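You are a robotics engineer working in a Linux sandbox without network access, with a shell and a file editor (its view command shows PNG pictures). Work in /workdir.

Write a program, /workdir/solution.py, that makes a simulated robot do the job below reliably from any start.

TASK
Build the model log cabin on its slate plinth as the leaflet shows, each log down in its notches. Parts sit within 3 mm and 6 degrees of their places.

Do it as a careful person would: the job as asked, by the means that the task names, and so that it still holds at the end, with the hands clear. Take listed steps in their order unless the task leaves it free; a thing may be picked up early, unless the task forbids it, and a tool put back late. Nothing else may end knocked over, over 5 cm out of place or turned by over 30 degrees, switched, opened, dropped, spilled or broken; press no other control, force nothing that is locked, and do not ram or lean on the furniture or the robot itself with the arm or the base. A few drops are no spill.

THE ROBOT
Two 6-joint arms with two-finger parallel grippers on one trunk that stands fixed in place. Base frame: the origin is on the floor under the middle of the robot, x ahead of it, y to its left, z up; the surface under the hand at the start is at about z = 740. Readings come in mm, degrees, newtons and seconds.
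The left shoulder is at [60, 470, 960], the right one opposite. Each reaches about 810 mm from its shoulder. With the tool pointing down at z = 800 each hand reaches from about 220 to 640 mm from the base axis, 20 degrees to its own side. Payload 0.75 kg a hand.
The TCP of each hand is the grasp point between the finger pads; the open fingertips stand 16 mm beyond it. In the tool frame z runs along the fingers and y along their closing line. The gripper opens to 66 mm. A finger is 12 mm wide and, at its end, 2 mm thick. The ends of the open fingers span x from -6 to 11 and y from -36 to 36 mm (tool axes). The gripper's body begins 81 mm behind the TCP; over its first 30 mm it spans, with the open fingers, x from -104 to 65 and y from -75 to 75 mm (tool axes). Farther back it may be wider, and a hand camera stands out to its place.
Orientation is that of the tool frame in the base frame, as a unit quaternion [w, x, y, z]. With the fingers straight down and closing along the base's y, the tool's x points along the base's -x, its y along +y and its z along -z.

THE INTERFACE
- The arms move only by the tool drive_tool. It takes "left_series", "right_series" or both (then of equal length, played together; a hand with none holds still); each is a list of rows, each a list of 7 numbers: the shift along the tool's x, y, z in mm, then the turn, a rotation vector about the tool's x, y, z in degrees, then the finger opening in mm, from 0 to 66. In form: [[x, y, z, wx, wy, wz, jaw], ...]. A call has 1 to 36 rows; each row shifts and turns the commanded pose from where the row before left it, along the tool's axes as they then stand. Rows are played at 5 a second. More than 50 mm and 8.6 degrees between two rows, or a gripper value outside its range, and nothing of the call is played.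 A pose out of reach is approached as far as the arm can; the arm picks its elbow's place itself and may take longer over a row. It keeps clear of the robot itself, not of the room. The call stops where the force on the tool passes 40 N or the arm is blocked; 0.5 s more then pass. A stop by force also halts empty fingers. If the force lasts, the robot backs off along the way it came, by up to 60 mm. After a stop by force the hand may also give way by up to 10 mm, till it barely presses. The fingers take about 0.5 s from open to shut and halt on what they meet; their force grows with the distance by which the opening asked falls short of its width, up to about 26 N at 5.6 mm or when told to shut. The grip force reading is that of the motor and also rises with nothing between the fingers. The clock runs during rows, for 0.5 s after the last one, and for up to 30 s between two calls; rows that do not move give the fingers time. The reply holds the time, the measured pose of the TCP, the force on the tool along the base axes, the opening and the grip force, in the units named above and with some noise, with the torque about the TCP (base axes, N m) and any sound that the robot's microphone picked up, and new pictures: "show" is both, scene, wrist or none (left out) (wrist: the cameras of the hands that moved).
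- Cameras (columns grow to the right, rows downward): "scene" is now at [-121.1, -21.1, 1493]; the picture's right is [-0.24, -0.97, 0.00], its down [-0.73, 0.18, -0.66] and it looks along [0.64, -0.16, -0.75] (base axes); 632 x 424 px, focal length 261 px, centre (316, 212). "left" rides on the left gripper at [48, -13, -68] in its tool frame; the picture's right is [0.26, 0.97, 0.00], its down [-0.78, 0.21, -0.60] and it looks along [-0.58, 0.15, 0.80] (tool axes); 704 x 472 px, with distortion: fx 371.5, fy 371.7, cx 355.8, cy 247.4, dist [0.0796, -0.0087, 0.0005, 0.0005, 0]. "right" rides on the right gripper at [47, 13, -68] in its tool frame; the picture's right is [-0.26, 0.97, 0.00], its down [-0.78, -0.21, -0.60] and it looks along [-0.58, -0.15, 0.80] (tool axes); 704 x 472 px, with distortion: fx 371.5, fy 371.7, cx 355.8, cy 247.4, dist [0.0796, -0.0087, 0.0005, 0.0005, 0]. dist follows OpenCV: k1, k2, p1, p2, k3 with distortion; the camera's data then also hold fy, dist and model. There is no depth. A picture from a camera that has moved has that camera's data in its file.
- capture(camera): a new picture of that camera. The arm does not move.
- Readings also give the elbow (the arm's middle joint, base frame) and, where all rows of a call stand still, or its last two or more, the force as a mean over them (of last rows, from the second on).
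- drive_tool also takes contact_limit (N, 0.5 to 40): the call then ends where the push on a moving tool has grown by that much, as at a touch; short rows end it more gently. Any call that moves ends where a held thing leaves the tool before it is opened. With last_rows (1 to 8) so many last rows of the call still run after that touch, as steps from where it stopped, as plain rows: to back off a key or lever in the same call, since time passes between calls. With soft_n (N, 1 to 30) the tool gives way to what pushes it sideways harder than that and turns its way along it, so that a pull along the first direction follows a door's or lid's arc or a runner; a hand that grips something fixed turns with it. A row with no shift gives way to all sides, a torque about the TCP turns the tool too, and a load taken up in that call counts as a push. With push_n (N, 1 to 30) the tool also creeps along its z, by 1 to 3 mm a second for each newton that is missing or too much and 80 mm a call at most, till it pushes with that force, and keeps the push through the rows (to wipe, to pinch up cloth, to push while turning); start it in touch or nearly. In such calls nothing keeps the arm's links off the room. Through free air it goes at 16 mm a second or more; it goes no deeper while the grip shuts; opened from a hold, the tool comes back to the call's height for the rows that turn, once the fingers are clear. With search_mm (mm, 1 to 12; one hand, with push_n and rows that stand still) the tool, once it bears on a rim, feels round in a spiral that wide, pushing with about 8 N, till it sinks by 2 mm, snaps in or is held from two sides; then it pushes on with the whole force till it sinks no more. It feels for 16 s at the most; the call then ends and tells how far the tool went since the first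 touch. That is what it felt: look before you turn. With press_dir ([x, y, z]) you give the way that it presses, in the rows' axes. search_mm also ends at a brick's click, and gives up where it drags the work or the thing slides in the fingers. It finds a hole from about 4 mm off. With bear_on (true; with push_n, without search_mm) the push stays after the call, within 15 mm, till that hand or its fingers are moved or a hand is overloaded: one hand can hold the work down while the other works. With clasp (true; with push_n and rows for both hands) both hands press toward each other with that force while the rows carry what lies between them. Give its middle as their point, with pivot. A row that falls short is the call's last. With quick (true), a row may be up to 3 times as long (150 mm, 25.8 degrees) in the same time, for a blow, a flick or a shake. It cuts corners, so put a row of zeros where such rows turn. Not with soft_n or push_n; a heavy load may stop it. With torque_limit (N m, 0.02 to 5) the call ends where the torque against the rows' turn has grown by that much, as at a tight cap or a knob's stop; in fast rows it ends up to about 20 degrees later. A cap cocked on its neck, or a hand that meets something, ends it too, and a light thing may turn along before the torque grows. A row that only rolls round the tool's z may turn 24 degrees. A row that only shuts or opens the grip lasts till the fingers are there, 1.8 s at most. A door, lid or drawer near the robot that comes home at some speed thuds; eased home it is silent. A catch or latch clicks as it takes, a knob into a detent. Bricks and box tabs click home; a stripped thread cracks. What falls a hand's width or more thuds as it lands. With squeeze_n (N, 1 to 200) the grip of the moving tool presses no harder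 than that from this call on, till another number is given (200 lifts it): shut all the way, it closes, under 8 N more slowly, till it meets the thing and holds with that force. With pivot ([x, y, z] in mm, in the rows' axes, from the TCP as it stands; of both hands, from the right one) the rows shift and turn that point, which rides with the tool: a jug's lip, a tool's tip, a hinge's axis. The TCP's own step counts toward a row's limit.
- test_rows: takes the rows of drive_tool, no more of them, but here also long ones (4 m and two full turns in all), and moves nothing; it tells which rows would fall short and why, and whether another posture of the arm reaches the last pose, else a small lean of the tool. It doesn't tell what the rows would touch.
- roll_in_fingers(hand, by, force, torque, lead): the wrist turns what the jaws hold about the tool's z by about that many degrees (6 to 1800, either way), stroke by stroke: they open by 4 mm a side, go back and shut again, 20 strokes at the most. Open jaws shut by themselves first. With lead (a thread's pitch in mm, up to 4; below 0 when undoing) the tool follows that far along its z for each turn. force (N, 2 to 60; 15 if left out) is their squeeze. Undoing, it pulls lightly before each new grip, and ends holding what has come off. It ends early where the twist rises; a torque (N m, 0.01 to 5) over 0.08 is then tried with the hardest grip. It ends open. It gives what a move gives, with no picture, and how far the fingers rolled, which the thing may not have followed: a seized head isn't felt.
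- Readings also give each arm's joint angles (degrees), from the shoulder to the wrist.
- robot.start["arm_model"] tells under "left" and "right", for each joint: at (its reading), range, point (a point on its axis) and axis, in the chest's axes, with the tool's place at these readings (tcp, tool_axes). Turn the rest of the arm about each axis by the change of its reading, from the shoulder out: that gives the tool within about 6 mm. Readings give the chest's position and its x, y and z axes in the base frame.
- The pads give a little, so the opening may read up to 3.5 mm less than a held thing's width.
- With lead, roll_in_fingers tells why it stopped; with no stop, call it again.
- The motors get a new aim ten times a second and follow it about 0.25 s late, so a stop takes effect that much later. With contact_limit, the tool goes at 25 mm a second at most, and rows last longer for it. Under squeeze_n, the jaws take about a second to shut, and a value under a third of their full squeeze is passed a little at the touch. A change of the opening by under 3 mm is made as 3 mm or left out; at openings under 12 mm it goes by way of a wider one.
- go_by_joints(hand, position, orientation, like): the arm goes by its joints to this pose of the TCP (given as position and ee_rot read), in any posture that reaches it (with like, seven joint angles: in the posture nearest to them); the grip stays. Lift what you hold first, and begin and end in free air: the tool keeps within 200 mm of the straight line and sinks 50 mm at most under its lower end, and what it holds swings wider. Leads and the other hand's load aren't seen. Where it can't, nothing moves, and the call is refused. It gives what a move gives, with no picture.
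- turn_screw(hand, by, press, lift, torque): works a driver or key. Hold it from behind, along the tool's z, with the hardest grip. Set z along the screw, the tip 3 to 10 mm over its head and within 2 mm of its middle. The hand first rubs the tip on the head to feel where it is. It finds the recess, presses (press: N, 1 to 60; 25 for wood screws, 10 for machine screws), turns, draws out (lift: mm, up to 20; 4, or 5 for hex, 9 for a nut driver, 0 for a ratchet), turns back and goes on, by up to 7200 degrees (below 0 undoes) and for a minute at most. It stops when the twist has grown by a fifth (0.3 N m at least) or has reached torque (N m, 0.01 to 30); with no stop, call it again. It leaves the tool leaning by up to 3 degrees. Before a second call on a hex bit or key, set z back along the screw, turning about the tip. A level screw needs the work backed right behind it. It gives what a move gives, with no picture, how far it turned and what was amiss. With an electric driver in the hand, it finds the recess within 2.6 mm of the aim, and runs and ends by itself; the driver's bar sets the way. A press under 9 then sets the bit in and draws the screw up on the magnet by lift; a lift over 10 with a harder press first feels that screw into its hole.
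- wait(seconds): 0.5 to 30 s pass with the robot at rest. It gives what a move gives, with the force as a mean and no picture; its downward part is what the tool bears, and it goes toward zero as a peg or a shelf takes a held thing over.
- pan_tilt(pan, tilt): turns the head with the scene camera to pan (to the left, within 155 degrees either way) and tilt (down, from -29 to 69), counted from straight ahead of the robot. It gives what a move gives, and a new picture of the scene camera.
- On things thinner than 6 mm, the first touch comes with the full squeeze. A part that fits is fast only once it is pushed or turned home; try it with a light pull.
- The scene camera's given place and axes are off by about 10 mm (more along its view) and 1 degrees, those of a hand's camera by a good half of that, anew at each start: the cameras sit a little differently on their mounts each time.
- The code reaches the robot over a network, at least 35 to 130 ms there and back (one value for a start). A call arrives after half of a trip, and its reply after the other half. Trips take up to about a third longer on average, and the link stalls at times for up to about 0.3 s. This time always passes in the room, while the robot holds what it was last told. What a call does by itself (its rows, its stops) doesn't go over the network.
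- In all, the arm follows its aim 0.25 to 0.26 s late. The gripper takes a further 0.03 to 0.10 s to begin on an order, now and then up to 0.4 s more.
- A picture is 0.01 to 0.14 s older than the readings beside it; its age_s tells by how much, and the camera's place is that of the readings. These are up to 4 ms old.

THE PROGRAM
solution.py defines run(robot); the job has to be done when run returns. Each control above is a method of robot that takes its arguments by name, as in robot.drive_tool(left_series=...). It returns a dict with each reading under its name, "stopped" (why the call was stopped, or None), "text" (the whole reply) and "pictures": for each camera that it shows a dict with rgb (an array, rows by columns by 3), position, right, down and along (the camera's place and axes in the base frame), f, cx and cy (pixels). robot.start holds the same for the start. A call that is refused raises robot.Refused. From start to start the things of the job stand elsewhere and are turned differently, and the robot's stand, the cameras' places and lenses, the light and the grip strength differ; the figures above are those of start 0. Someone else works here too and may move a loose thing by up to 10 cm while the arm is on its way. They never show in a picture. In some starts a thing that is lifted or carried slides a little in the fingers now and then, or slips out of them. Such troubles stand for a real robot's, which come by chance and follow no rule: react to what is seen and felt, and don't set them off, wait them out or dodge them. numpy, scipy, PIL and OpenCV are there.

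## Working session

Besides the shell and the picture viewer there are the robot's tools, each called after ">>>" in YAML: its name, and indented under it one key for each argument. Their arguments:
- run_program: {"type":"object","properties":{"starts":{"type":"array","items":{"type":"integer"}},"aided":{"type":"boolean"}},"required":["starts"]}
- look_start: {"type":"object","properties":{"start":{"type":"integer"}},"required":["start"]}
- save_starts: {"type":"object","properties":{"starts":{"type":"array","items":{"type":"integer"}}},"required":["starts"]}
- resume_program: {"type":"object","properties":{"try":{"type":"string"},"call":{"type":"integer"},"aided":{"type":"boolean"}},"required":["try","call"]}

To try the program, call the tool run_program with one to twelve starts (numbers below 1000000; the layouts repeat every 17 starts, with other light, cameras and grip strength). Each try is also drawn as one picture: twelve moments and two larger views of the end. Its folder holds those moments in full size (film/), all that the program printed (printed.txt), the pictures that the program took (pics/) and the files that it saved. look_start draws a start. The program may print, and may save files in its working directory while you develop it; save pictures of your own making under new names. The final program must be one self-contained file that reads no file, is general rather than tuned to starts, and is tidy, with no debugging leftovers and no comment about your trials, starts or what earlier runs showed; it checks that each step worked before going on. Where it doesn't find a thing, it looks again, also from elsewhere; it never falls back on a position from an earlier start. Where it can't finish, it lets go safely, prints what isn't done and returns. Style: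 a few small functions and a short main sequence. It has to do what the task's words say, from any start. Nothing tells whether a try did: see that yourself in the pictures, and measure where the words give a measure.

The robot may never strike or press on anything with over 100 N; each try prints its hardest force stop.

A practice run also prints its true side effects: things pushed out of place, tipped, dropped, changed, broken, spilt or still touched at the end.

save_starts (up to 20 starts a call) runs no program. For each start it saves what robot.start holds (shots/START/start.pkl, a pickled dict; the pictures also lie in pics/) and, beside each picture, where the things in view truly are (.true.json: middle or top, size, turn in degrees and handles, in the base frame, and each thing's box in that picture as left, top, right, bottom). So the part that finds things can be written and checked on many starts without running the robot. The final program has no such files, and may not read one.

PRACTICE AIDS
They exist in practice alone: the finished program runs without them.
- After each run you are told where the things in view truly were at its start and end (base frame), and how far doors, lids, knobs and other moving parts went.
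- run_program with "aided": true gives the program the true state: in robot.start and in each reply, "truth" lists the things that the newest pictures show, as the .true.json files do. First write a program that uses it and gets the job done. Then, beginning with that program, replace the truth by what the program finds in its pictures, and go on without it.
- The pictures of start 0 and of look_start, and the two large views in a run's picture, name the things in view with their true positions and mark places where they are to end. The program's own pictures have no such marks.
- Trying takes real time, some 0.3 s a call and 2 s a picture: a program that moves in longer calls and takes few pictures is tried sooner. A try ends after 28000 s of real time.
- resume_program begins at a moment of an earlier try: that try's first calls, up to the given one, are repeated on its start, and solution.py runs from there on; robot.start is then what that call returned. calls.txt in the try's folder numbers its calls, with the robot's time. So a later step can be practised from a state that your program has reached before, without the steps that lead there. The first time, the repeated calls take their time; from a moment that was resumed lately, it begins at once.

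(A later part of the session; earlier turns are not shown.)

>>> run_program:
  starts: [160,161,162,163,164,166,167,168,176]
  aided: true

```text
start 160: the program ran to its end; ended at 2575 s after 1818 calls; force stops 0; side effects: none; picture: runs/038_start160/film.png
truly, at the start (base frame, mm): cabin plinth middle [371.0, -173.0, 757.0], turned 4.0 degrees; short log middle [230.0, -388.0, 759.0], turned -90.0 degrees; long log middle [225.0, 198.0, 759.0], turned -89.0 degrees; short log middle [282.0, -388.0, 759.0], turned -90.0 degrees; long log middle [275.0, 279.0, 759.0], turned 92.0 degrees; short log middle [334.0, -388.0, 759.0], turned -90.0 degrees; long log middle [329.0, 201.0, 759.0], turned -89.0 degrees; short log middle [386.0, -388.0, 759.0], turned -90.0 degrees; long log middle [381.0, 202.0, 759.0], turned -89.0 degrees; short log middle [438.0, -388.0, 759.0], turned -90.0 degrees; long log middle [433.0, 203.0, 759.0], turned -89.0 degrees; short log middle [490.0, -388.0, 759.0], turned -90.0 degrees; long log middle [557.0, 219.0, 750.0], turned 85.0 degrees; gable middle [230.0, -542.0, 772.0], turned -90.0 degrees; gable middle [282.0, -542.0, 772.0], turned -90.0 degrees; long log middle [418.0, 94.0, 759.0], turned -179.0 degrees
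truly, at the end (base frame, mm): cabin plinth middle [371.0, -173.0, 757.0], turned 4.0 degrees; short log middle [313.0, -165.0, 806.0], turned -86.0 degrees; long log middle [368.0, -121.0, 777.0], turned -176.0 degrees; short log middle [428.0, -157.0, 806.0], turned -86.0 degrees; long log middle [373.0, -200.0, 797.0], turned 4.0 degrees; short log middle [428.0, -156.0, 787.0], turned -86.0 degrees; long log middle [368.0, -121.0, 797.0], turned 4.0 degrees; short log middle [428.0, -156.0, 767.0], turned -86.0 degrees; short log middle [313.0, -164.0, 767.0], turned -86.0 degrees; long log middle [373.0, -200.0, 816.0], turned -176.0 degrees; short log middle [313.0, -164.0, 787.0], turned -86.0 degrees; long log middle [374.0, -201.0, 777.0], turned -176.0 degrees; toy door middle [374.0, -219.0, 786.0], turned 4.0 degrees; cabin roof middle [370.0, -161.0, 857.0], turned 4.0 degrees; toy chimney middle [422.0, -157.0, 899.0], turned -176.0 degrees; toy flagpole middle [280.0, -251.0, 823.0], turned -58.0 degrees
Trouble: a flagpole is out of place
The cabin is built.

start 161: the program ran to its end; ended at 2286 s after 1602 calls; force stops 0; side effects: none; picture: runs/038_start161/film.png
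truly, at the start (base frame, mm): cabin plinth middle [415.0, -318.0, 757.0], turned -81.0 degrees; short log middle [244.0, -471.0, 759.0], turned -87.0 degrees; long log middle [211.0, 63.0, 759.0], turned -90.0 degrees; short log middle [282.0, -538.0, 759.0], turned -90.0 degrees; long log middle [263.0, 63.0, 759.0], turned -90.0 degrees; short log middle [334.0, -538.0, 759.0], turned -90.0 degrees; long log middle [315.0, 63.0, 759.0], turned -90.0 degrees; short log middle [386.0, -538.0, 759.0], turned -90.0 degrees; long log middle [367.0, 62.0, 759.0], turned -90.0 degrees; short log middle [438.0, -538.0, 759.0], turned -90.0 degrees; long log middle [419.0, 62.0, 759.0], turned -90.0 degrees; short log middle [490.0, -538.0, 759.0], turned -90.0 degrees; long log middle [480.0, 130.0, 759.0], turned -78.0 degrees; gable middle [230.0, -692.0, 772.0], turned -90.0 degrees; gable middle [311.0, -686.0, 772.0], turned 82.0 degrees; long log middle [295.0, -59.0, 759.0], turned 2.0 degrees
truly, at the end (base frame, mm): cabin plinth middle [415.0, -318.0, 757.0], turned -81.0 degrees; short log middle [418.0, -258.0, 806.0], turned 9.0 degrees; long log middle [427.0, -316.0, 851.0], turned -81.0 degrees; long log middle [387.0, -321.0, 777.0], turned -81.0 degrees; short log middle [418.0, -258.0, 787.0], turned 9.0 degrees; long log middle [466.0, -310.0, 797.0], turned -81.0 degrees; short log middle [435.0, -373.0, 767.0], turned 9.0 degrees; long log middle [387.0, -322.0, 797.0], turned 99.0 degrees; short log middle [417.0, -259.0, 767.0], turned 8.0 degrees; long log middle [466.0, -310.0, 816.0], turned -81.0 degrees; short log middle [436.0, -373.0, 787.0], turned 9.0 degrees; long log middle [387.0, -323.0, 816.0], turned -81.0 degrees; gable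 middle [417.0, -259.0, 839.0], turned -171.0 degrees; long log middle [466.0, -310.0, 777.0], turned 99.0 degrees; toy door middle [369.0, -325.0, 786.0], turned 99.0 degrees; cabin roof middle [427.0, -315.0, 857.0], turned -81.0 degrees
Trouble: the long log is not where it was
The cabin is built.

start 162: the program ran to its end; ended at 2184 s after 1635 calls; force stops 0; side effects: none; picture: runs/038_start162/film.png
truly, at the start (base frame, mm): cabin plinth middle [401.0, -227.0, 757.0], turned -86.0 degrees; short log middle [230.0, -438.0, 759.0], turned -90.0 degrees; long log middle [218.0, 160.0, 759.0], turned -88.0 degrees; short log middle [282.0, -438.0, 759.0], turned -90.0 degrees; long log middle [270.0, 163.0, 759.0], turned -88.0 degrees; short log middle [334.0, -438.0, 759.0], turned -90.0 degrees; long log middle [322.0, 165.0, 759.0], turned -88.0 degrees; short log middle [386.0, -438.0, 759.0], turned -90.0 degrees; long log middle [374.0, 167.0, 759.0], turned -88.0 degrees; short log middle [438.0, -438.0, 759.0], turned -90.0 degrees; long log middle [418.0, 228.0, 759.0], turned -82.0 degrees; short log middle [490.0, -438.0, 759.0], turned -90.0 degrees; long log middle [478.0, 172.0, 759.0], turned -88.0 degrees; gable middle [230.0, -592.0, 772.0], turned -90.0 degrees; gable middle [282.0, -592.0, 772.0], turned -90.0 degrees; long log middle [354.0, 44.0, 759.0], turned 2.0 degrees
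truly, at the end (base frame, mm): cabin plinth middle [401.0, -227.0, 757.0], turned -86.0 degrees; short log middle [410.0, -168.0, 806.0], turned -176.0 degrees; long log middle [374.0, -228.0, 797.0], turned -86.0 degrees; short log middle [418.0, -283.0, 806.0], turned -176.0 degrees; long log middle [374.0, -229.0, 777.0], turned -85.0 degrees; short log middle [418.0, -283.0, 767.0], turned -176.0 degrees; long log middle [453.0, -223.0, 797.0], turned -86.0 degrees; short log middle [410.0, -169.0, 767.0], turned -176.0 degrees; long log middle [454.0, -223.0, 816.0], turned 94.0 degrees; short log middle [418.0, -283.0, 787.0], turned -176.0 degrees; long log middle [373.0, -228.0, 816.0], turned 94.0 degrees; short log middle [409.0, -168.0, 787.0], turned -176.0 degrees; long log middle [414.0, -226.0, 851.0], turned 95.0 degrees; gable middle [409.0, -168.0, 839.0], turned -176.0 degrees; long log middle [454.0, -223.0, 777.0], turned 95.0 degrees; toy door middle [355.0, -230.0, 786.0], turned -86.0 degrees
Trouble: the long log is not where it was
The cabin is built.

start 163: the program ran to its end; ended at 2100 s after 1676 calls; force stops 0; side effects: none; picture: runs/038_start163/film.png
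truly, at the start (base frame, mm): cabin plinth middle [462.0, -230.0, 757.0], turned -92.0 degrees; short log middle [326.0, -445.0, 759.0], turned -91.0 degrees; long log middle [327.0, 143.0, 759.0], turned -89.0 degrees; short log middle [378.0, -446.0, 759.0], turned -91.0 degrees; long log middle [379.0, 144.0, 759.0], turned -89.0 degrees; short log middle [430.0, -447.0, 759.0], turned -91.0 degrees; long log middle [431.0, 144.0, 759.0], turned -89.0 degrees; short log middle [482.0, -449.0, 759.0], turned -91.0 degrees; long log middle [483.0, 145.0, 759.0], turned -89.0 degrees; short log middle [534.0, -450.0, 759.0], turned -91.0 degrees; long log middle [524.0, 175.0, 759.0], turned 90.0 degrees; short log middle [586.0, -451.0, 759.0], turned -91.0 degrees; long log middle [587.0, 146.0, 759.0], turned -89.0 degrees; gable middle [323.0, -599.0, 772.0], turned -91.0 degrees; gable middle [375.0, -600.0, 772.0], turned -91.0 degrees; long log middle [486.0, 10.0, 759.0], turned -173.0 degrees
truly, at the end (base frame, mm): cabin plinth middle [462.0, -230.0, 757.0], turned -92.0 degrees; short log middle [472.0, -288.0, 767.0], turned 178.0 degrees; long log middle [514.0, -231.0, 777.0], turned -92.0 degrees; short log middle [476.0, -172.0, 767.0], turned 178.0 degrees; long log middle [434.0, -229.0, 777.0], turned 88.0 degrees; short log middle [472.0, -287.0, 787.0], turned 178.0 degrees; long log middle [515.0, -231.0, 797.0], turned 88.0 degrees; short log middle [477.0, -172.0, 787.0], turned 178.0 degrees; long log middle [434.0, -228.0, 797.0], turned 88.0 degrees; short log middle [472.0, -288.0, 806.0], turned 178.0 degrees; long log middle [514.0, -231.0, 816.0], turned 88.0 degrees; short log middle [476.0, -172.0, 806.0], turned 178.0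 degrees; long log middle [434.0, -228.0, 816.0], turned -92.0 degrees; gable middle [476.0, -172.0, 839.0], turned -3.0 degrees; long log middle [474.0, -229.0, 851.0], turned -92.0 degrees; toy door middle [416.0, -228.0, 786.0], turned -92.0 degrees
The cabin is built.

start 164: the program ran to its end; ended at 2024 s after 1563 calls; force stops 0; side effects: none; picture: runs/038_start164/film.png
truly, at the start (base frame, mm): cabin plinth middle [409.0, -223.0, 757.0], turned -169.0 degrees; short log middle [280.0, -438.0, 759.0], turned -90.0 degrees; long log middle [262.0, 171.0, 759.0], turned -90.0 degrees; short log middle [332.0, -438.0, 759.0], turned -90.0 degrees; long log middle [314.0, 171.0, 759.0], turned -90.0 degrees; short log middle [384.0, -438.0, 759.0], turned -90.0 degrees; long log middle [366.0, 170.0, 759.0], turned -90.0 degrees; short log middle [436.0, -438.0, 759.0], turned -90.0 degrees; long log middle [418.0, 170.0, 759.0], turned -90.0 degrees; short log middle [488.0, -438.0, 759.0], turned -90.0 degrees; long log middle [470.0, 170.0, 759.0], turned -90.0 degrees; short log middle [540.0, -438.0, 759.0], turned -90.0 degrees; long log middle [580.0, 166.0, 750.0], turned 82.0 degrees; gable middle [280.0, -592.0, 772.0], turned -90.0 degrees; gable middle [332.0, -592.0, 772.0], turned -90.0 degrees; long log middle [391.0, 48.0, 759.0], turned 0.0 degrees
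truly, at the end (base frame, mm): cabin plinth middle [409.0, -223.0, 757.0], turned -169.0 degrees; short log middle [468.0, -224.0, 806.0], turned -79.0 degrees; long log middle [419.0, -274.0, 797.0], turned -170.0 degrees; short log middle [354.0, -246.0, 806.0], turned -80.0 degrees; long log middle [404.0, -196.0, 777.0], turned -170.0 degrees; short log middle [354.0, -246.0, 767.0], turned -80.0 degrees; long log middle [403.0, -195.0, 797.0], turned -169.0 degrees; short log middle [468.0, -225.0, 767.0], turned -80.0 degrees; short log middle [354.0, -245.0, 787.0], turned -80.0 degrees; long log middle [404.0, -195.0, 816.0], turned 11.0 degrees; short log middle [468.0, -224.0, 787.0], turned -80.0 degrees; gable middle [468.0, -224.0, 839.0], turned -79.0 degrees; long log middle [418.0, -274.0, 777.0], turned -170.0 degrees; toy door middle [400.0, -178.0, 786.0], turned -169.0 degrees; cabin roof middle [412.0, -235.0, 857.0], turned -169.0 degrees; toy chimney middle [361.0, -245.0, 899.0], turned 10.0 degrees
The cabin is built.

start 166: the program ran to its end; ended at 4003 s after 2428 calls; force stops 0; side effects: none; picture: runs/038_start166/film.png
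truly, at the start (base frame, mm): cabin plinth middle [398.0, -229.0, 757.0], turned -91.0 degrees; short log middle [230.0, -438.0, 759.0], turned -90.0 degrees; long log middle [210.0, 176.0, 759.0], turned -91.0 degrees; short log middle [282.0, -438.0, 759.0], turned -90.0 degrees; long log middle [263.0, 218.0, 759.0], turned 100.0 degrees; short log middle [334.0, -438.0, 759.0], turned -90.0 degrees; long log middle [314.0, 174.0, 759.0], turned -91.0 degrees; short log middle [386.0, -438.0, 759.0], turned -90.0 degrees; long log middle [366.0, 173.0, 759.0], turned -91.0 degrees; short log middle [438.0, -438.0, 759.0], turned -90.0 degrees; long log middle [418.0, 172.0, 759.0], turned -91.0 degrees; short log middle [490.0, -438.0, 759.0], turned -90.0 degrees; long log middle [470.0, 171.0, 759.0], turned -91.0 degrees; gable middle [230.0, -592.0, 772.0], turned -90.0 degrees; gable middle [282.0, -592.0, 772.0], turned -90.0 degrees; long log middle [381.0, 50.0, 759.0], turned 172.0 degrees
truly, at the end (base frame, mm): cabin plinth middle [398.0, -229.0, 757.0], turned -91.0 degrees; short log middle [415.0, -173.0, 807.0], turned 180.0 degrees; long log middle [417.0, -232.0, 851.0], turned 90.0 degrees; short log middle [414.0, -289.0, 807.0], turned 180.0 degrees; long log middle [374.0, -230.0, 797.0], turned 90.0 degrees; short log middle [414.0, -172.0, 787.0], turned 179.0 degrees; long log middle [372.0, -229.0, 777.0], turned -91.0 degrees; short log middle [412.0, -288.0, 787.0], turned 179.0 degrees; long log middle [454.0, -231.0, 797.0], turned -91.0 degrees; short log middle [410.0, -287.0, 767.0], turned 179.0 degrees; long log middle [376.0, -231.0, 816.0], turned 90.0 degrees; short log middle [413.0, -171.0, 767.0], turned 179.0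 degrees; long log middle [456.0, -231.0, 816.0], turned -90.0 degrees; gable middle [417.0, -174.0, 839.0], turned 0.0 degrees; gable middle [417.0, -290.0, 839.0], turned 0.0 degrees; long log middle [452.0, -230.0, 777.0], turned -91.0 degrees
Trouble: the left hand lost its part
Trouble: the left hand lost its part
Trouble: the right hand lost its part
Trouble: the chimney does not go in
Trouble: the chimney does not show in the hand
Trouble: no long log is to be seen
Trouble: the plinth is not where it was
Trouble: the plinth is not where it was
Not in place: long log, long log, short log, short log, long log, long log, short log, short log, long log, long log, gable, gable, long log, roof, chimney, flagpole

start 167: the program ran to its end; ended at 2271 s after 1645 calls; force stops 0; side effects: none; picture: runs/038_start167/film.png
truly, at the start (base frame, mm): cabin plinth middle [427.0, -117.0, 757.0], turned -88.0 degrees; short log middle [271.0, -355.0, 759.0], turned -86.0 degrees; long log middle [274.0, 250.0, 759.0], turned -87.0 degrees; short log middle [322.0, -352.0, 759.0], turned -86.0 degrees; long log middle [326.0, 253.0, 759.0], turned -87.0 degrees; short log middle [374.0, -348.0, 759.0], turned -86.0 degrees; long log middle [378.0, 256.0, 759.0], turned -87.0 degrees; short log middle [426.0, -344.0, 759.0], turned -86.0 degrees; long log middle [430.0, 259.0, 759.0], turned -87.0 degrees; short log middle [478.0, -341.0, 759.0], turned -86.0 degrees; long log middle [482.0, 262.0, 759.0], turned -87.0 degrees; short log middle [530.0, -337.0, 759.0], turned -86.0 degrees; long log middle [575.0, 265.0, 757.0], turned -57.0 degrees; gable middle [281.0, -509.0, 772.0], turned -86.0 degrees; gable middle [333.0, -505.0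, 772.0], turned -86.0 degrees; long log middle [492.0, 134.0, 759.0], turned 1.0 degrees
truly, at the end (base frame, mm): cabin plinth middle [427.0, -117.0, 757.0], turned -88.0 degrees; long log middle [479.0, -116.0, 777.0], turned -88.0 degrees; short log middle [441.0, -175.0, 806.0], turned -178.0 degrees; long log middle [479.0, -116.0, 797.0], turned -89.0 degrees; short log middle [441.0, -175.0, 767.0], turned -178.0 degrees; long log middle [479.0, -116.0, 816.0], turned 92.0 degrees; short log middle [441.0, -175.0, 787.0], turned -178.0 degrees; long log middle [399.0, -119.0, 816.0], turned -88.0 degrees; short log middle [438.0, -59.0, 787.0], turned -178.0 degrees; long log middle [399.0, -118.0, 797.0], turned -88.0 degrees; short log middle [437.0, -59.0, 767.0], turned -178.0 degrees; long log middle [399.0, -118.0, 777.0], turned -88.0 degrees; toy door middle [380.0, -119.0, 786.0], turned -88.0 degrees; cabin roof middle [440.0, -117.0, 857.0], turned -88.0 degrees; toy chimney middle [441.0, -169.0, 899.0], turned 91.0 degrees; toy flagpole middle [352.0, -23.0, 823.0], turned -112.0 degrees
The cabin is built.

start 168: the program ran to its end; ended at 2094 s after 1571 calls; force stops 0; side effects: none; picture: runs/038_start168/film.png
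truly, at the start (base frame, mm): cabin plinth middle [382.0, -184.0, 757.0], turned 6.0 degrees; short log middle [280.0, -438.0, 759.0], turned -90.0 degrees; long log middle [272.0, 145.0, 759.0], turned -87.0 degrees; short log middle [332.0, -438.0, 759.0], turned -90.0 degrees; long log middle [324.0, 148.0, 759.0], turned -87.0 degrees; short log middle [384.0, -438.0, 759.0], turned -90.0 degrees; long log middle [376.0, 150.0, 759.0], turned -87.0 degrees; short log middle [436.0, -438.0, 759.0], turned -90.0 degrees; long log middle [427.0, 153.0, 759.0], turned -87.0 degrees; short log middle [488.0, -438.0, 759.0], turned -90.0 degrees; long log middle [479.0, 155.0, 759.0], turned -87.0 degrees; short log middle [540.0, -438.0, 759.0], turned -90.0 degrees; long log middle [564.0, 161.0, 758.0], turned 126.0 degrees; gable middle [280.0, -592.0, 772.0], turned -90.0 degrees; gable middle [332.0, -592.0, 772.0], turned -90.0 degrees; long log middle [461.0, 41.0, 759.0], turned -3.0 degrees
truly, at the end (base frame, mm): cabin plinth middle [382.0, -184.0, 757.0], turned 6.0 degrees; short log middle [323.0, -179.0, 806.0], turned -84.0 degrees; long log middle [376.0, -132.0, 777.0], turned -174.0 degrees; long log middle [384.0, -212.0, 777.0], turned -174.0 degrees; long log middle [376.0, -132.0, 797.0], turned -174.0 degrees; short log middle [323.0, -178.0, 767.0], turned -84.0 degrees; long log middle [376.0, -132.0, 816.0], turned 6.0 degrees; long log middle [385.0, -211.0, 816.0], turned 6.0 degrees; short log middle [323.0, -178.0, 787.0], turned -84.0 degrees; long log middle [380.0, -172.0, 851.0], turned -174.0 degrees; gable middle [323.0, -178.0, 839.0], turned 96.0 degrees; long log middle [384.0, -212.0, 797.0], turned 6.0 degrees;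 toy door middle [387.0, -231.0, 786.0], turned 6.0 degrees; cabin roof middle [380.0, -172.0, 857.0], turned 6.0 degrees; toy chimney middle [432.0, -167.0, 899.0], turned -174.0 degrees; toy flagpole middle [293.0, -266.0, 823.0], turned -56.0 degrees
The cabin is built.

start 176: the program ran to its end; ended at 2402 s after 1777 calls; force stops 0; side effects: none; picture: runs/038_start176/film.png
truly, at the start (base frame, mm): cabin plinth middle [404.0, -131.0, 757.0], turned 86.0 degrees; short log middle [274.0, -352.0, 759.0], turned -88.0 degrees; long log middle [271.0, 278.0, 759.0], turned -94.0 degrees; short log middle [326.0, -350.0, 759.0], turned -88.0 degrees; long log middle [312.0, 330.0, 759.0], turned 83.0 degrees; short log middle [378.0, -348.0, 759.0], turned -88.0 degrees; long log middle [375.0, 270.0, 759.0], turned -94.0 degrees; short log middle [430.0, -346.0, 759.0], turned -88.0 degrees; long log middle [426.0, 266.0, 759.0], turned -94.0 degrees; short log middle [482.0, -345.0, 759.0], turned -88.0 degrees; long log middle [478.0, 262.0, 759.0], turned -94.0 degrees; short log middle [534.0, -343.0, 759.0], turned -88.0 degrees; long log middle [576.0, 310.0, 757.0], turned -63.0 degrees; gable middle [280.0, -506.0, 772.0], turned -88.0 degrees; gable middle [332.0, -504.0, 772.0], turned -88.0 degrees; long log middle [391.0, 146.0, 759.0], turned -4.0 degrees
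truly, at the end (base frame, mm): cabin plinth middle [404.0, -131.0, 757.0], turned 86.0 degrees; short log middle [388.0, -188.0, 806.0], turned 176.0 degrees; long log middle [431.0, -133.0, 816.0], turned -94.0 degrees; short log middle [395.0, -72.0, 787.0], turned 176.0 degrees; long log middle [352.0, -127.0, 816.0], turned 86.0 degrees; short log middle [396.0, -73.0, 767.0], turned 176.0 degrees; long log middle [431.0, -132.0, 797.0], turned -94.0 degrees; short log middle [388.0, -188.0, 767.0], turned 176.0 degrees; long log middle [352.0, -127.0, 797.0], turned -94.0 degrees; short log middle [387.0, -188.0, 787.0], turned 176.0 degrees; long log middle [351.0, -128.0, 777.0], turned -94.0 degrees; short log middle [395.0, -72.0, 806.0], turned 176.0 degrees; long log middle [392.0, -130.0, 851.0], turned 86.0 degrees; gable middle [396.0, -73.0, 839.0], turned -5.0 degrees; long log middle [431.0, -133.0, 777.0], turned 86.0 degrees; cabin roof middle [392.0, -130.0, 858.0], turned 86.0 degrees
Trouble: the long log is not where it was
The cabin is built.
```

```bash
cd /workdir; ls runs | tail -12; export OMP_NUM_THREADS=1 OPENBLAS_NUM_THREADS=1; python dev/score.py 038 2>&1 | tail -30
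```

```text
037_start93
037_start94
037_start97
038_start160
038_start161
038_start162
038_start163
038_start164
038_start166
038_start167
038_start168
038_start176
   TRUE 0.8 1.1 0.8 1.1 0.8 1.1 0.8 0.9 0.7 1.0 1.0 1.0 - 1.6 1.3 0.7 - - - | yaw<=0 tilt<=0
   18:a flagpole is out of place call 1629
038_start161 L8 END [] call 1602 | retries [] | straightened 19 | passes 1
   MINE 0.7 0.5 1.0 1.2 0.8 1.1 0.7 0.8 0.8 0.9 0.7 0.1 0.5 0.2 0.2 0.3 0.4 0.4 0.5
   TRUE 1.3 1.2 0.9 1.5 0.6 0.9 0.9 0.7 1.5 1.0 1.1 1.0 - 1.1 1.5 0.6 - - - | yaw<=1 tilt<=0
   7:long log is not where it was call 587
038_start162 L9 END [] call 1635 | retries [] | straightened 19 | passes 3
   MINE 0.9 0.5 0.5 0.3 1.5 0.6 0.9 0.8 0.5 0.3 0.7 0.5 0.5 0.2 0.5 0.3 0.2 0.5 0.4
   TRUE 1.3 1.1 0.8 0.9 1.3 0.5 0.6 1.3 1.4 1.1 1.0 1.2 - 1.2 1.1 1.0 - - - | yaw<=1 tilt<=0
   3:long log is not where it was call 291
038_start163 L10 END [] call 1676 | retries [] | straightened 19 | passes 6
   MINE 0.4 0.6 0.7 0.7 0.7 0.8 1.1 0.8 0.6 0.6 1.1 0.7 0.5 0.5 0.9 0.9 0.6 1.2 0.4
   TRUE 0.6 0.7 1.0 0.4 1.5 0.9 1.1 1.1 0.8 0.9 1.1 1.2 - 1.7 1.1 1.6 - - - | yaw<=1 tilt<=0
038_start164 L11 END [] call 1563 | retries [] | straightened 19 | passes 3
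   MINE 0.7 0.3 0.6 1.1 1.4 0.6 0.3 0.5 0.8 0.4 0.7 0.6 0.3 0.6 0.4 0.8 0.9 0.6 0.3
   TRUE 0.6 1.1 1.2 0.6 1.3 0.4 0.6 1.0 0.8 0.7 0.8 1.0 - 1.1 1.0 1.5 - - - | yaw<=1 tilt<=0
038_start166 L13 END ['long log', 'long log', 'short log', 'short log', 'long | retries [17, 17] | straightened 17 | passes 4
   MINE 1.4 1.2 1.1 0.2 3.1 1.7 0.5 1.7 1.4 1.3 1.5 1.9 0.7 0.2 0.3 0.7 7.1 - -
   TRUE 0.8 1.7 1.6 1.9 2.8 2.8 3.7 4.1 5.1 4.1 5.7 6.4 - 8.3 6.4 7.3 - - - | yaw<=1 tilt<=0
   10:left hand lost its part call 803 ; 11:left hand lost its part call 1026 ; 17:right hand lost its part call 1618 ; 17:chimney does not go in call 1948 ; 17:chimney does not show in hand call 2017 ; 2:no long log is to be seen call 2380 ; 2:plinth is not where it was call 2401 ; 2:plinth is not where it was call 2422
038_start167 L14 END [] call 1645 | retries [6] | straightened 19 | passes 4
   MINE 0.6 0.8 0.5 1.0 0.4 1.0 0.7 0.4 0.4 0.6 0.6 0.4 0.9 0.7 0.4 0.7 0.9 0.7 0.3
   TRUE 0.7 0.6 1.0 0.4 0.7 0.9 1.0 0.4 0.9 0.8 1.1 1.2 - 1.9 1.9 1.7 - - - | yaw<=1 tilt<=0
038_start168 L15 END [] call 1571 | retries [] | straightened 19 | passes 3
   MINE 0.2 0.7 1.0 0.3 0.8 0.8 0.4 1.1 0.1 0.7 0.6 0.4 0.8 0.6 0.5 0.2 0.6 0.4 0.6
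   TRUE 0.6 0.4 0.6 1.0 0.6 0.4 0.6 1.0 1.0 1.3 0.8 1.0 - 1.1 1.0 1.0 - - - | yaw<=0 tilt<=0
038_start176 L6 END [] call 1777 | retries [12] | straightened 19 | passes 4
   MINE 0.3 0.4 0.6 0.7 0.5 0.9 0.5 1.2 0.6 0.8 0.8 0.2 0.3 0.3 0.2 0.5 0.3 0.5 0.8
   TRUE 0.8 0.5 1.0 0.9 0.9 0.8 0.6 1.3 1.1 0.7 0.8 1.0 - 1.3 1.0 0.7 - - - | yaw<=1 tilt<=0
   6:long log is not where it was call 553
```

```bash
cd /workdir; ls runs/038_start166 | head -30; wc runs/038_start166/out.txt; wc -l src/*.py
```

```text
bench_1000.pkl
bench_1109.pkl
bench_1211.pkl
bench_1289.pkl
bench_1364.pkl
bench_1435.pkl
bench_150.pkl
bench_1523.pkl
bench_1591.pkl
bench_1699.pkl
bench_1954.pkl
bench_222.pkl
bench_2337.pkl
bench_301.pkl
bench_371.pkl
bench_437.pkl
bench_503.pkl
bench_570.pkl
bench_641.pkl
bench_708.pkl
bench_778.pkl
bench_78.pkl
bench_892.pkl
calls.txt
film
film.png
out.txt
pics
printed.txt
rec.pkl
  2117  33767 184665 runs/038_start166/out.txt
    59 src/a_geometry.py
   216 src/b_parts.py
    16 src/build.py
   196 src/c_arm.py
   317 src/d_pictures.py
   149 src/e_bench.py
     5 src/ed.py
   239 src/f_finding.py
   102 src/g_planning.py
   224 src/h_skills.py
   150 src/i_main.py
    64 src/x_arm0.py
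    12 src/x_drop.py
    34 src/x_exp4.py
    17 src/x_exp5.py
     9 src/x_exp6.py
    21 src/x_exp7.py
    33 src/x_exp8.py
     5 src/x_exp9.py
     9 src/x_fix16.py
     8 src/x_low.py
    10 src/x_near.py
    48 src/x_rec.py
     6 src/x_survey.py
  1949 total
```

```bash
cd /workdir; cat src/h_skills.py src/i_main.py
```

```text
# ---------------------------------------------------------------- handling the parts

SLIDING = np.array([1, 0, 1, 0, 1, 0])  # the ways in which a part can shift and turn between the fingers
PEG = 8  # a part that goes deeper than this into its seat fits it closely


def lag(owed, step, gone):
    """How far the aim has run ahead since the tool last followed it freely."""
    return 0 if gone > max(.6 * step, .8) else max(owed + step - gone, 0)


def steer(arm, goal, way, stride, within=np.inf, point=PAD, press=12):
    """Creeps along the way, in steps that shrink to the stride, till a point of the tool is at the goal and that nearly
    in line, or till the aim has run press mm ahead. Returns how far the tool stays short."""
    (ahead, off), owed = arm.to_go(goal, way, point), 0
    for _ in range(20):
        if owed > press or ahead < .25 * stride + .3 and norm(off[:3]) < within:
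            break
        step, before = np.clip(ahead, 0, max(stride, .35 * ahead)), ahead
        arm.creep(step * way, off, point)
        ahead, off = arm.to_go(goal, way, point)
        owed, within = lag(owed, step, before - ahead), within * (1.12 if step < 1 else 1)
        P('    creep %.1f -> %.1f owed %.1f' % (step, ahead, owed), off) ##
    return ahead


def withdraw(arm, way, distance, slowly=10, aside=0):
    """Moves away, slowly and straight for the first mm."""
    start = arm.pose
    arm.take_up_slack(way)
    steer(arm, pose(slowly * way) @ start, way, 3)
    if steer(arm, pose(distance * way + aside) @ start, way, distance / 2, press=20) > 20:
        raise Failed(f'the {arm.name} hand does not come free')


def sink(arm, target, touch):
    """Lowers the load till it is just above the target, or the aim runs touch mm ahead of it. A peg that catches on the
    rim feels round in a spiral till it goes in, and then keeps to that line; other parts would drag the cabin along,
    and stop."""
    entry, point, goal = arm.load.kind.entry, arm.hold[:3, 3], target @ inv(arm.hold)
    arm.take_up_slack(-Z)
    steer(arm, raised(goal, entry + 7), -Z, 3, 1.2, point)
    ahead, owed, caught, aside, inside = arm.to_go(goal, -Z, point)[0], 0, 0, 0 * X, entry < PEG
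    for _ in range(90):
        limit = touch if ahead < entry + 2.5 else 8
        caught = caught + 1 if owed > limit else caught * (entry > PEG)
        if ahead < 1.8 or caught > (2 if entry < PEG else 40) or owed > limit and not entry / 4 < ahead < entry + 8:
            break
        if owed > limit and not inside:
            aside = rot(140 * caught ** .5 * Z) @ X * .35 * (caught - 1) ** .5
        step, before = np.clip(limit + .5 - owed, .1, 1.4), ahead
        arm.creep(-step * Z, arm.to_go(pose(aside) @ goal, -Z, point)[1], point)
        ahead, off = arm.to_go(goal, -Z, point)
        owed = lag(owed, step, before - ahead)
        if ahead < entry - 4 and not inside:
            aside, inside = -off[:3], True
        P('    sink %.1f -> %.1f owed %.1f caught %d' % (step, ahead, owed, caught), off, aside[:2], Rec.last[arm.name + '_wrist_force']) ##
    P('  SUNK %.1f caught %d' % (ahead, caught), arm.to_go(goal, -Z, point)[1]) ##


def slid(hold, slide):
    return nudge(pose(PAD), slide * SLIDING) @ pose(-PAD) @ hold


def grasp(arm, part, grip, tool, T):
    """Goes in along the fingers to the part, which is at T, shuts them, and checks that they hold it."""
    goal, width = T @ tool, part.kind.widths[grip]
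    arm.take_up_slack(goal[:3, 2])
    steer(arm, back(goal, 20), goal[:3, 2], 8, 1.5)
    if steer(arm, goal, goal[:3, 2], 3, press=7) < 7.5:
        arm.set_jaw(0)
    P('  gap', arm.gap, width) ##
    if not -4.5 < arm.gap - width < 3:
        let_go(arm, max(arm.gap, width + 8), 60)
        raise Failed(f'the fingers missed the {part.kind.name}')
    usual, holds = inv(part.kind.tools[0, grip]), inv(arm.pose) @ T @ part.kind.alike
    hold = holds[apart(part.kind, holds, usual).argmin()]
    arm.load, arm.grip, arm.hold = part, grip, slid(usual, offset(hold @ inv(usual) @ pose(PAD), pose(PAD)))


def let_go(arm, jaw, distance):
    arm.load = None
    arm.set_jaw(jaw)
    withdraw(arm, -arm.pose[:3, 2], distance)


def refit_load(arm, views, things, tries, unsure=()):
    """Finds from the views how the load sits in the fingers, also trying whether it has slid. An unsure view's own
    place is fitted along with it."""
    part, tool, fits = arm.load, views[0].tool, []
    unknowns = {part: doubt([5, .3, 3, 1, 4, .6], tool[:3, :3])} | {view: doubt([2.5] * 3 + [.5] * 3 + [.2]) for view in unsure}
    while len(fits) < tries and (len(fits) < 4 or max(f[0] for f in fits) < SEEN):
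        part.T = tool @ slid(arm.hold, RANDOM.normal(0, [6, 0, 3, 0, 10, 0]) * bool(fits))
        for view in unsure:
            view.error = np.zeros(7)
        share = fit(views, things, unknowns, [(14, 8), (6, 4), (3, 2), (1.2,)], [part])[part]
        fits.append((share - apart(part.kind, part.T, tool @ arm.hold) / 250, part.T, views[-1].error))
    share, part.T, views[-1].error = max(fits, key=lambda f: f[0])
    P('  hold %.2f %.2f' % (fits[0][0], share), offset(inv(tool) @ part.T, arm.hold), *(v.error for v in unsure), 'call', Rec.n) ##
    if share < GLIMPSED:
        raise Failed(f'the {part.kind.name} does not show in the hand')
    arm.hold = inv(tool) @ part.T


def pick(bench, parts, seat):
    """Picks one of these parts up; returns the arm that holds it."""
    for _ in range(4):
        part, arm, grip, tool = plan_pick(bench, parts, seat)
        bench.travel(arm, arm.solve(back(part.T @ tool, 60)))
        before, views = part.T, [bench.snap(arm)]
        share = try_sides(part, views, bench.things, 8, LEVEL)
        P('  seen %.2f' % share, offset(part.T, before), 'call', Rec.n) ##
        if share < GLIMPSED or part.kind in LOGS and try_lengths(part, views, bench.things, [part.kind], range(-30, 31, 15)):
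            break
        if apart(part.kind, part.T @ part.kind.alike, before).min() < 6:
            grasp(arm, part, grip, tool, part.T)
            withdraw(arm, Z, 50, part.kind.entry + 4)
            return arm
        bench.travel(arm, arm.home)
    raise Failed(f'the {part.kind.name} is not where it was')


def hand_over(bench, giver, worth):
    """Passes the part to the other hand; returns that arm."""
    taker, part = bench.other(giver), giver.load
    posture, grip, tool = plan_pass(bench, giver, worth)
    bench.travel(giver, posture)
    taker.jaw = part.kind.widths[grip] + 20
    bench.travel(taker, taker.solve(back(part.T @ tool, 90)))
    taker.move([taker.solve(back(part.T @ tool, 55))])
    own, facing = bench.snap(giver), bench.snap(taker)
    reckoned = facing.T
    refit_load(giver, [own, facing], bench.things, 20, [facing])
    grasp(taker, part, grip, tool, reckoned @ inv(facing.T) @ part.T)
    let_go(giver, giver.gap + 20, 80)
    bench.travel(giver, giver.home)
    return taker


def rise(kind, T, seat):
    """How far the highest corner stands above its place."""
    return (apply(T, kind.corners) - apply(seat, kind.corners))[:, 2].max()


def bearing_seat(bench, step):
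    """The step's seat as the parts that bear it now stand, with the play in the notches used to bring it home."""
    kind, seat, bearers = STEPS[step].kind, bench.seat(step), STEPS[step].bearers
    drifts = [bench.built[s].T @ inv(bench.seat(s)) for s in bearers]
    if len(drifts) < 2:
        return drifts[0] @ seat if drifts else seat
    spots = apply(seat, np.clip(apply(inv(seat), [bench.seat(s)[:3, 3] for s in bearers]), kind.low, kind.high))
    moves, levers = np.array([apply(*pair) for pair in zip(drifts, spots)]) - spots, spots - spots.mean(0)
    drift = LEVEL * np.r_[moves.mean(0), np.degrees(np.cross(levers, moves).sum(0)) / (levers ** 2).sum()]
    return nudge(seat, drift - np.clip(drift, -.4, .4))


def take_aim(bench, step, twin, side_view, tries):
    """From the carrying hand's own view and the other's from the side, finds how the part sits in the fingers, and
    where its seat and its place in the leaflet are as that arm reckons."""
    arm = bench.other(side_view.arm)
    view = bench.snap(arm)
    reckoned, views = view.T, {view: doubt([1.2, 1.2, 1, .25, .25, .3, .2]), side_view: doubt([5, 5, 5, 1, 1, 1, .2])}
    marks = [t for t in bench.cabin if t.kind in (PLINTH, ROOF)]
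    share = max(fit([side_view], bench.things, {side_view: views[side_view]}, [(14, 8), (6, 4), (3, 2)], marks).values())
    if share < GLIMPSED or norm(side_view.error[:3]) > 9:
        raise Failed('the plinth is not where it was')
    parts = {part: doubt(.5 * LEVEL) for part in bench.built.values()}
    fit(views, bench.things, views | parts, [(5, 3), (3, 2), (1.2,)], bench.cabin)
    P('  cabin %.2f' % share, view.error[:6], side_view.error[:6]) ##
    shift = reckoned @ inv(view.T)
    side_view.error[:6] = offset(shift @ side_view.T, side_view.arm.camera(side_view.q, side_view.arm.error))
    refit_load(arm, [view, side_view], bench.things, tries)
    seats = shift @ np.array([bearing_seat(bench, step), bench.seat(step)]) @ twin
    P('  aim: vs nominal', offset(arm.hold, inv(arm.load.kind.tools[0, arm.grip])), 'seat', inplinth(bench, seats[0], seats[1]), 'part', inplinth(bench, arm.load.T, seats[1]), 'rise %.1f' % rise(arm.load.kind, arm.load.T, seats[0])) ##
    return seats


def place(bench, arm, step):
    """Lowers the held part into its seat. Once it is seen to be in, it is brought to its very place, just short of
    bearing there, which also draws the cabin straight, and let go. The door comes in from the front."""
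    part, kind, seat, other = arm.load, arm.load.kind, bench.seat(step), bench.other(arm)
    width, front = kind.widths[arm.grip], -bench.plinth.T[:3, 1] * (kind is DOOR)
    twin = kind.alike[seating(bench, arm, part, seat @ kind.alike @ inv(arm.hold), width).argmin()]
    arm.resync()
    bench.travel(arm, arm.solve(pose(10 * front) @ raised(seat @ twin, kind.entry + 36) @ inv(arm.hold)))
    sights = np.vstack([apply(t.T, t.kind.skin[0][:40]) for t in (part, bench.plinth)])
    sides = [s * arm.pose[:3, 1] + .4 * Z + .6 * front for s in (1, -1)]
    for side_view in bench.look(sights, (230, 270, 320, 380), sides, [other]):
        P('  watch', other.q, arm.pose[:3, :3].T @ (side_view.T[:3, 3] - part.middle)) ##
        for touch in (2.3, 3.5, 4.7):
            seat, _ = take_aim(bench, step, twin, side_view, 20)
            try:
                sink(arm, seat, touch)
                seat, true_place = take_aim(bench, step, twin, bench.snap(other), 1)
                if rise(kind, part.T, seat) < 3 + kind.entry / 7:
                    steer(arm, raised(true_place, .8) @ inv(arm.hold), -Z, 1, .4, press=2)
                    P('  STRAIGHTENED', inplinth(bench, part.T, true_place)) ##
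                    let_go(arm, width + 16, 45 + kind.entry)
                    part.T = part.T @ inv(twin)
                    return
            finally:
                if arm.load:
                    withdraw(arm, Z, 36, kind.entry + 2, 10 * front)
            side_view = bench.snap(other)
    raise Failed(f'the {kind.name} does not go in')


def put_down(bench, arm):
    """Lays the held part on a free spot of the table."""
    kind, n = arm.load.kind, 3000
    R = rot(RANDOM.uniform(0, 360, (n, 1)) * Z) @ RANDOM.choice(kind.rests, n) @ RANDOM.choice(kind.alike, n)[:, :3, :3]
    spots = RANDOM.uniform((270, -400, FLOORS[2]), (520, 400, FLOORS[2]), (n, 3)) + bench.plinth.T[1, 3] * Y
    tools = pose(spots - (R[:, 2] @ kind.corners.T).min(1)[:, None] * Z, R) @ inv(arm.hold)
    cost = strain(arm.solve(np.array([tools, raised(tools, 40)]))).max(0) + 6 * (1 + tools[:, 2, 2])
    k = np.argsort(cost)[:400]
    gaps = bench.gaps(arm, arm.solve(tools[k]), arm.gap + 16, True)
    tool = tools[k[np.argmin(cost[k] + crowding(gaps).sum(1) + np.maximum(30 - gaps, 0).sum(1) / 3)]]
    bench.travel(arm, arm.solve(raised(tool, 40)))
    arm.take_up_slack(-Z)
    steer(arm, tool, -Z, 8)
    steer(arm, raised(tool, -20), -Z, 3, press=3)
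    let_go(arm, arm.gap + 16, 45)


# ---------------------------------------------------------------- the job

TOLERANCE = 2.9


def get_ready(bench):
    """Brings both arms home and finds how their cameras sit and tint."""
    for arm in bench.arms[::-1]:
        arm.jaw = 30.
        arm.move([arm.home])
        arm.resync()
        fit_mount(bench.snap(arm))


def inspect(bench, step, limit):
    """Looks at a built part, and at its fellow in the course, from three sides; strikes off what is out of place by
    more than the limit. Tells whether all is well."""
    steps = [s for s in bench.built if STEPS[s].kind is STEPS[step].kind and STEPS[s].bearers == STEPS[step].bearers]
    middle, size = np.mean([bench.built[s].middle for s in steps], 0), STEPS[step].kind.size
    views = [view for bearing in ((-150, -90, -30) if STEPS[step].kind is DOOR else (-150, -30, 90))
             for view in bench.look(middle, 130 + .6 * size, bench.plinth.T[:3, :3] @ side(bearing, 35))]
    unknowns = ({part: doubt([.7, .7, .2, .15, .15, .5]) for part in bench.built.values()}
                | {bench.built[s]: doubt(3 * FREE) for s in steps} | {bench.plinth: doubt([.3, .3, .3, .12, .12, .1])}
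                | {view: doubt([1, 1, 1, .3, .3, .3, .2]) for view in views})
    shares = fit(views, bench.things, unknowns, [(6, 4), (3, 2), (1.2,)], bench.cabin)
    if shares[bench.plinth] < SEEN:
        raise Failed('the plinth is not where it was')
    for s in steps:
        part, ideal = bench.built[s], Thing(STEPS[s].kind, bench.seat(s))
        P('INSPECT', s, part.kind.name, '%.2f %.2f' % (shares[part], shares[bench.plinth]), offset(inv(bench.plinth.T) @ part.T, STEPS[s].seat), 'off %.1f rise %.1f' % (norm(part.middle - ideal.middle), rise(part.kind, part.T, ideal.T)), 'call', Rec.n) ##
        if shares[part] < SEEN - .15 or norm(part.middle - ideal.middle) > limit or rise(part.kind, part.T, ideal.T) > 2.8:
            bench.strike_off(s)
    P('  ALL', ' '.join('%.1f' % norm(t.middle - Thing(t.kind, bench.seat(s)).middle) for s, t in sorted(bench.built.items())), 'tilt', np.degrees(bench.plinth.T[:2, 2]), 'z %.1f' % bench.plinth.T[2, 3]) ##
    return all(s in bench.built for s in steps)


def build(bench, step, limit):
    """Fetches the step's part, unless a hand holds it already, and sets it in its place. It goes through the other
    hand where that gives a better grip, or where this grip has failed."""
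    kind, seat = STEPS[step].kind, bench.seat(step)
    P('STEP', step, kind.name, 'call', Rec.n, 'time', Rec.time, 'cpu %.0f' % time.process_time(), time.strftime('%X')) ##
    holder = next((arm for arm in bench.arms if arm.load), None)
    arm, distrust = (holder, 7 * bench.setbacks) if holder else (pick(bench, clear_site(bench, kind), seat), 0)
    part = arm.load
    direct, onward = prospects(bench, part, seat)
    for _ in range(3):
        cost = seating(bench, arm, part, seat @ kind.alike @ inv(arm.hold), kind.widths[arm.grip]).min()
        P('  seating %.1f direct %.1f onward %.1f' % (cost, direct[arm][arm.grip], onward[arm][arm.grip])) ##
        if cost + distrust <= onward[arm][arm.grip]:
            break
        taker = bench.other(arm)
        arm, distrust = hand_over(bench, arm, np.minimum(direct[taker], onward[taker])), 0
    place(bench, arm, step)
    bench.built[step] = part
    if not inspect(bench, step, limit):
        raise Failed(f'a {kind.name} is out of place')
    bench.go_home()


def clear_site(bench, kind):
    """Takes away what has strayed onto the cabin; returns the parts of this kind to choose from."""
    strays = sorted((t for t in bench.loose if norm((t.middle - bench.plinth.T[:3, 3])[:2]) < 90), key=lambda t: t.middle[2])
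    while strays and [t.kind for t in strays] != [kind]:
        put_down(bench, pick(bench, strays[-1:], strays.pop().T))
    parts = strays or [t for t in bench.loose if t.kind is kind]
    if not parts:
        raise Failed(f'no {kind.name} is to be seen')
    return parts


def stand_back(bench):
    """Brings both arms home from wherever they stopped, the empty hands first."""
    for arm in sorted(bench.arms, key=lambda arm: bool(arm.load)):
        with suppress(Failed, bench.robot.Refused):
            arm.set_jaw(0 if arm.load else arm.gap + 8)
        if not arm.at_home and bench.leeway(arm, arm.q).min() < 14:
            ways = np.array([Z, Z if arm.load else -arm.pose[:3, 2]])
            leeway = bench.leeway(arm, arm.solve(pose(ways[:, None] * np.arange(5, 50, 10)[:, None]) @ arm.pose))
            with suppress(Failed, bench.robot.Refused):
                withdraw(arm, ways[np.minimum(leeway, 14).sum((1, 2)).argmax()], 45)
        arm.resync()
        with suppress(Failed, bench.robot.Refused):
            bench.travel(arm, arm.home)


def review(bench):
    """Inspects every part that nothing hides, and what lay under those that are struck off; tells whether all is well."""
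    count, done = len(bench.built), set()
    while steps := set(bench.built).difference(done, *(STEPS[s].hides for s in bench.built)):
        inspect(bench, max(steps), TOLERANCE)
        done.add(max(steps))
    return len(bench.built) == count


def recover(bench):
    """Gets back to a known state. A part that is still held stays in the hand for two more tries."""
    loaded = [arm for arm in bench.arms if arm.load]
    if not (loaded and bench.setbacks % 3):
        for arm in loaded:
            put_down(bench, arm)
        views = check_plinth(bench)
        review(bench)
        survey(bench, views)


def assemble(bench):
    """Builds step by step, and starts afresh from what there is after each trouble."""
    while len(bench.troubles) < 20 and bench.setbacks < (3 if missing(bench.things, PARTS) > 0 else 7):
        try:
            if bench.troubles:
                stand_back(bench)
            if not bench.things:
                get_ready(bench)
                survey(bench, take_bearings(bench))
            elif bench.troubles:
                recover(bench)
            while len(bench.built) < len(STEPS):
                checkpoint(bench) ##
                first_go = max(bench.troubles, default=-2) < len(bench.built) - 1
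                build(bench, min(set(range(len(STEPS))) - set(bench.built)), TOLERANCE - .5 * first_go)
            if review(bench):
                return
            raise Failed('a part has come out of place')
        except (Failed, ValueError, bench.robot.Refused) as trouble:
            P('TROUBLE', trouble, 'call', Rec.n, '' if isinstance(trouble, Failed) else traceback.format_exc()) ##
            print(f'Trouble: {trouble}')
            bench.troubles.append(len(bench.built))
            if len(bench.troubles) >= TROUBLES or bench.setbacks >= 4: return ##


def finish(bench):
    """Lays down what is still held, clears the hands and tells what is left to do."""
    stand_back(bench)
    for arm in 3 * bench.arms:
        if arm.load:
            with suppress(Failed, ValueError, bench.robot.Refused):
                put_down(bench, arm)
            stand_back(bench)
    left = [step.kind.name for k, step in enumerate(STEPS) if k not in bench.built]
    print('Not in place: ' + ', '.join(left) if left else 'The cabin is built.')
    P('END', left, 'call', Rec.n) ##


def run(robot):
    robot = Rec(robot) ##
    bench = Bench(robot)
    assemble(bench)
    finish(bench)
```

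```bash
cd /workdir; grep -n "step\|=====\|lost\|does not\|strike\|struck\|review" runs/038_start166/out.txt | cut -c1-200 | head -80
```

```text
770:TROUBLE the left hand lost its part call 803 
953:TROUBLE the left hand lost its part call 1026 
1478:TROUBLE the right hand lost its part call 1618 
1755:TROUBLE the chimney does not go in call 1948 
1814:TROUBLE the chimney does not show in the hand call 2017 
```

View /workdir/runs/038_start166/film.png

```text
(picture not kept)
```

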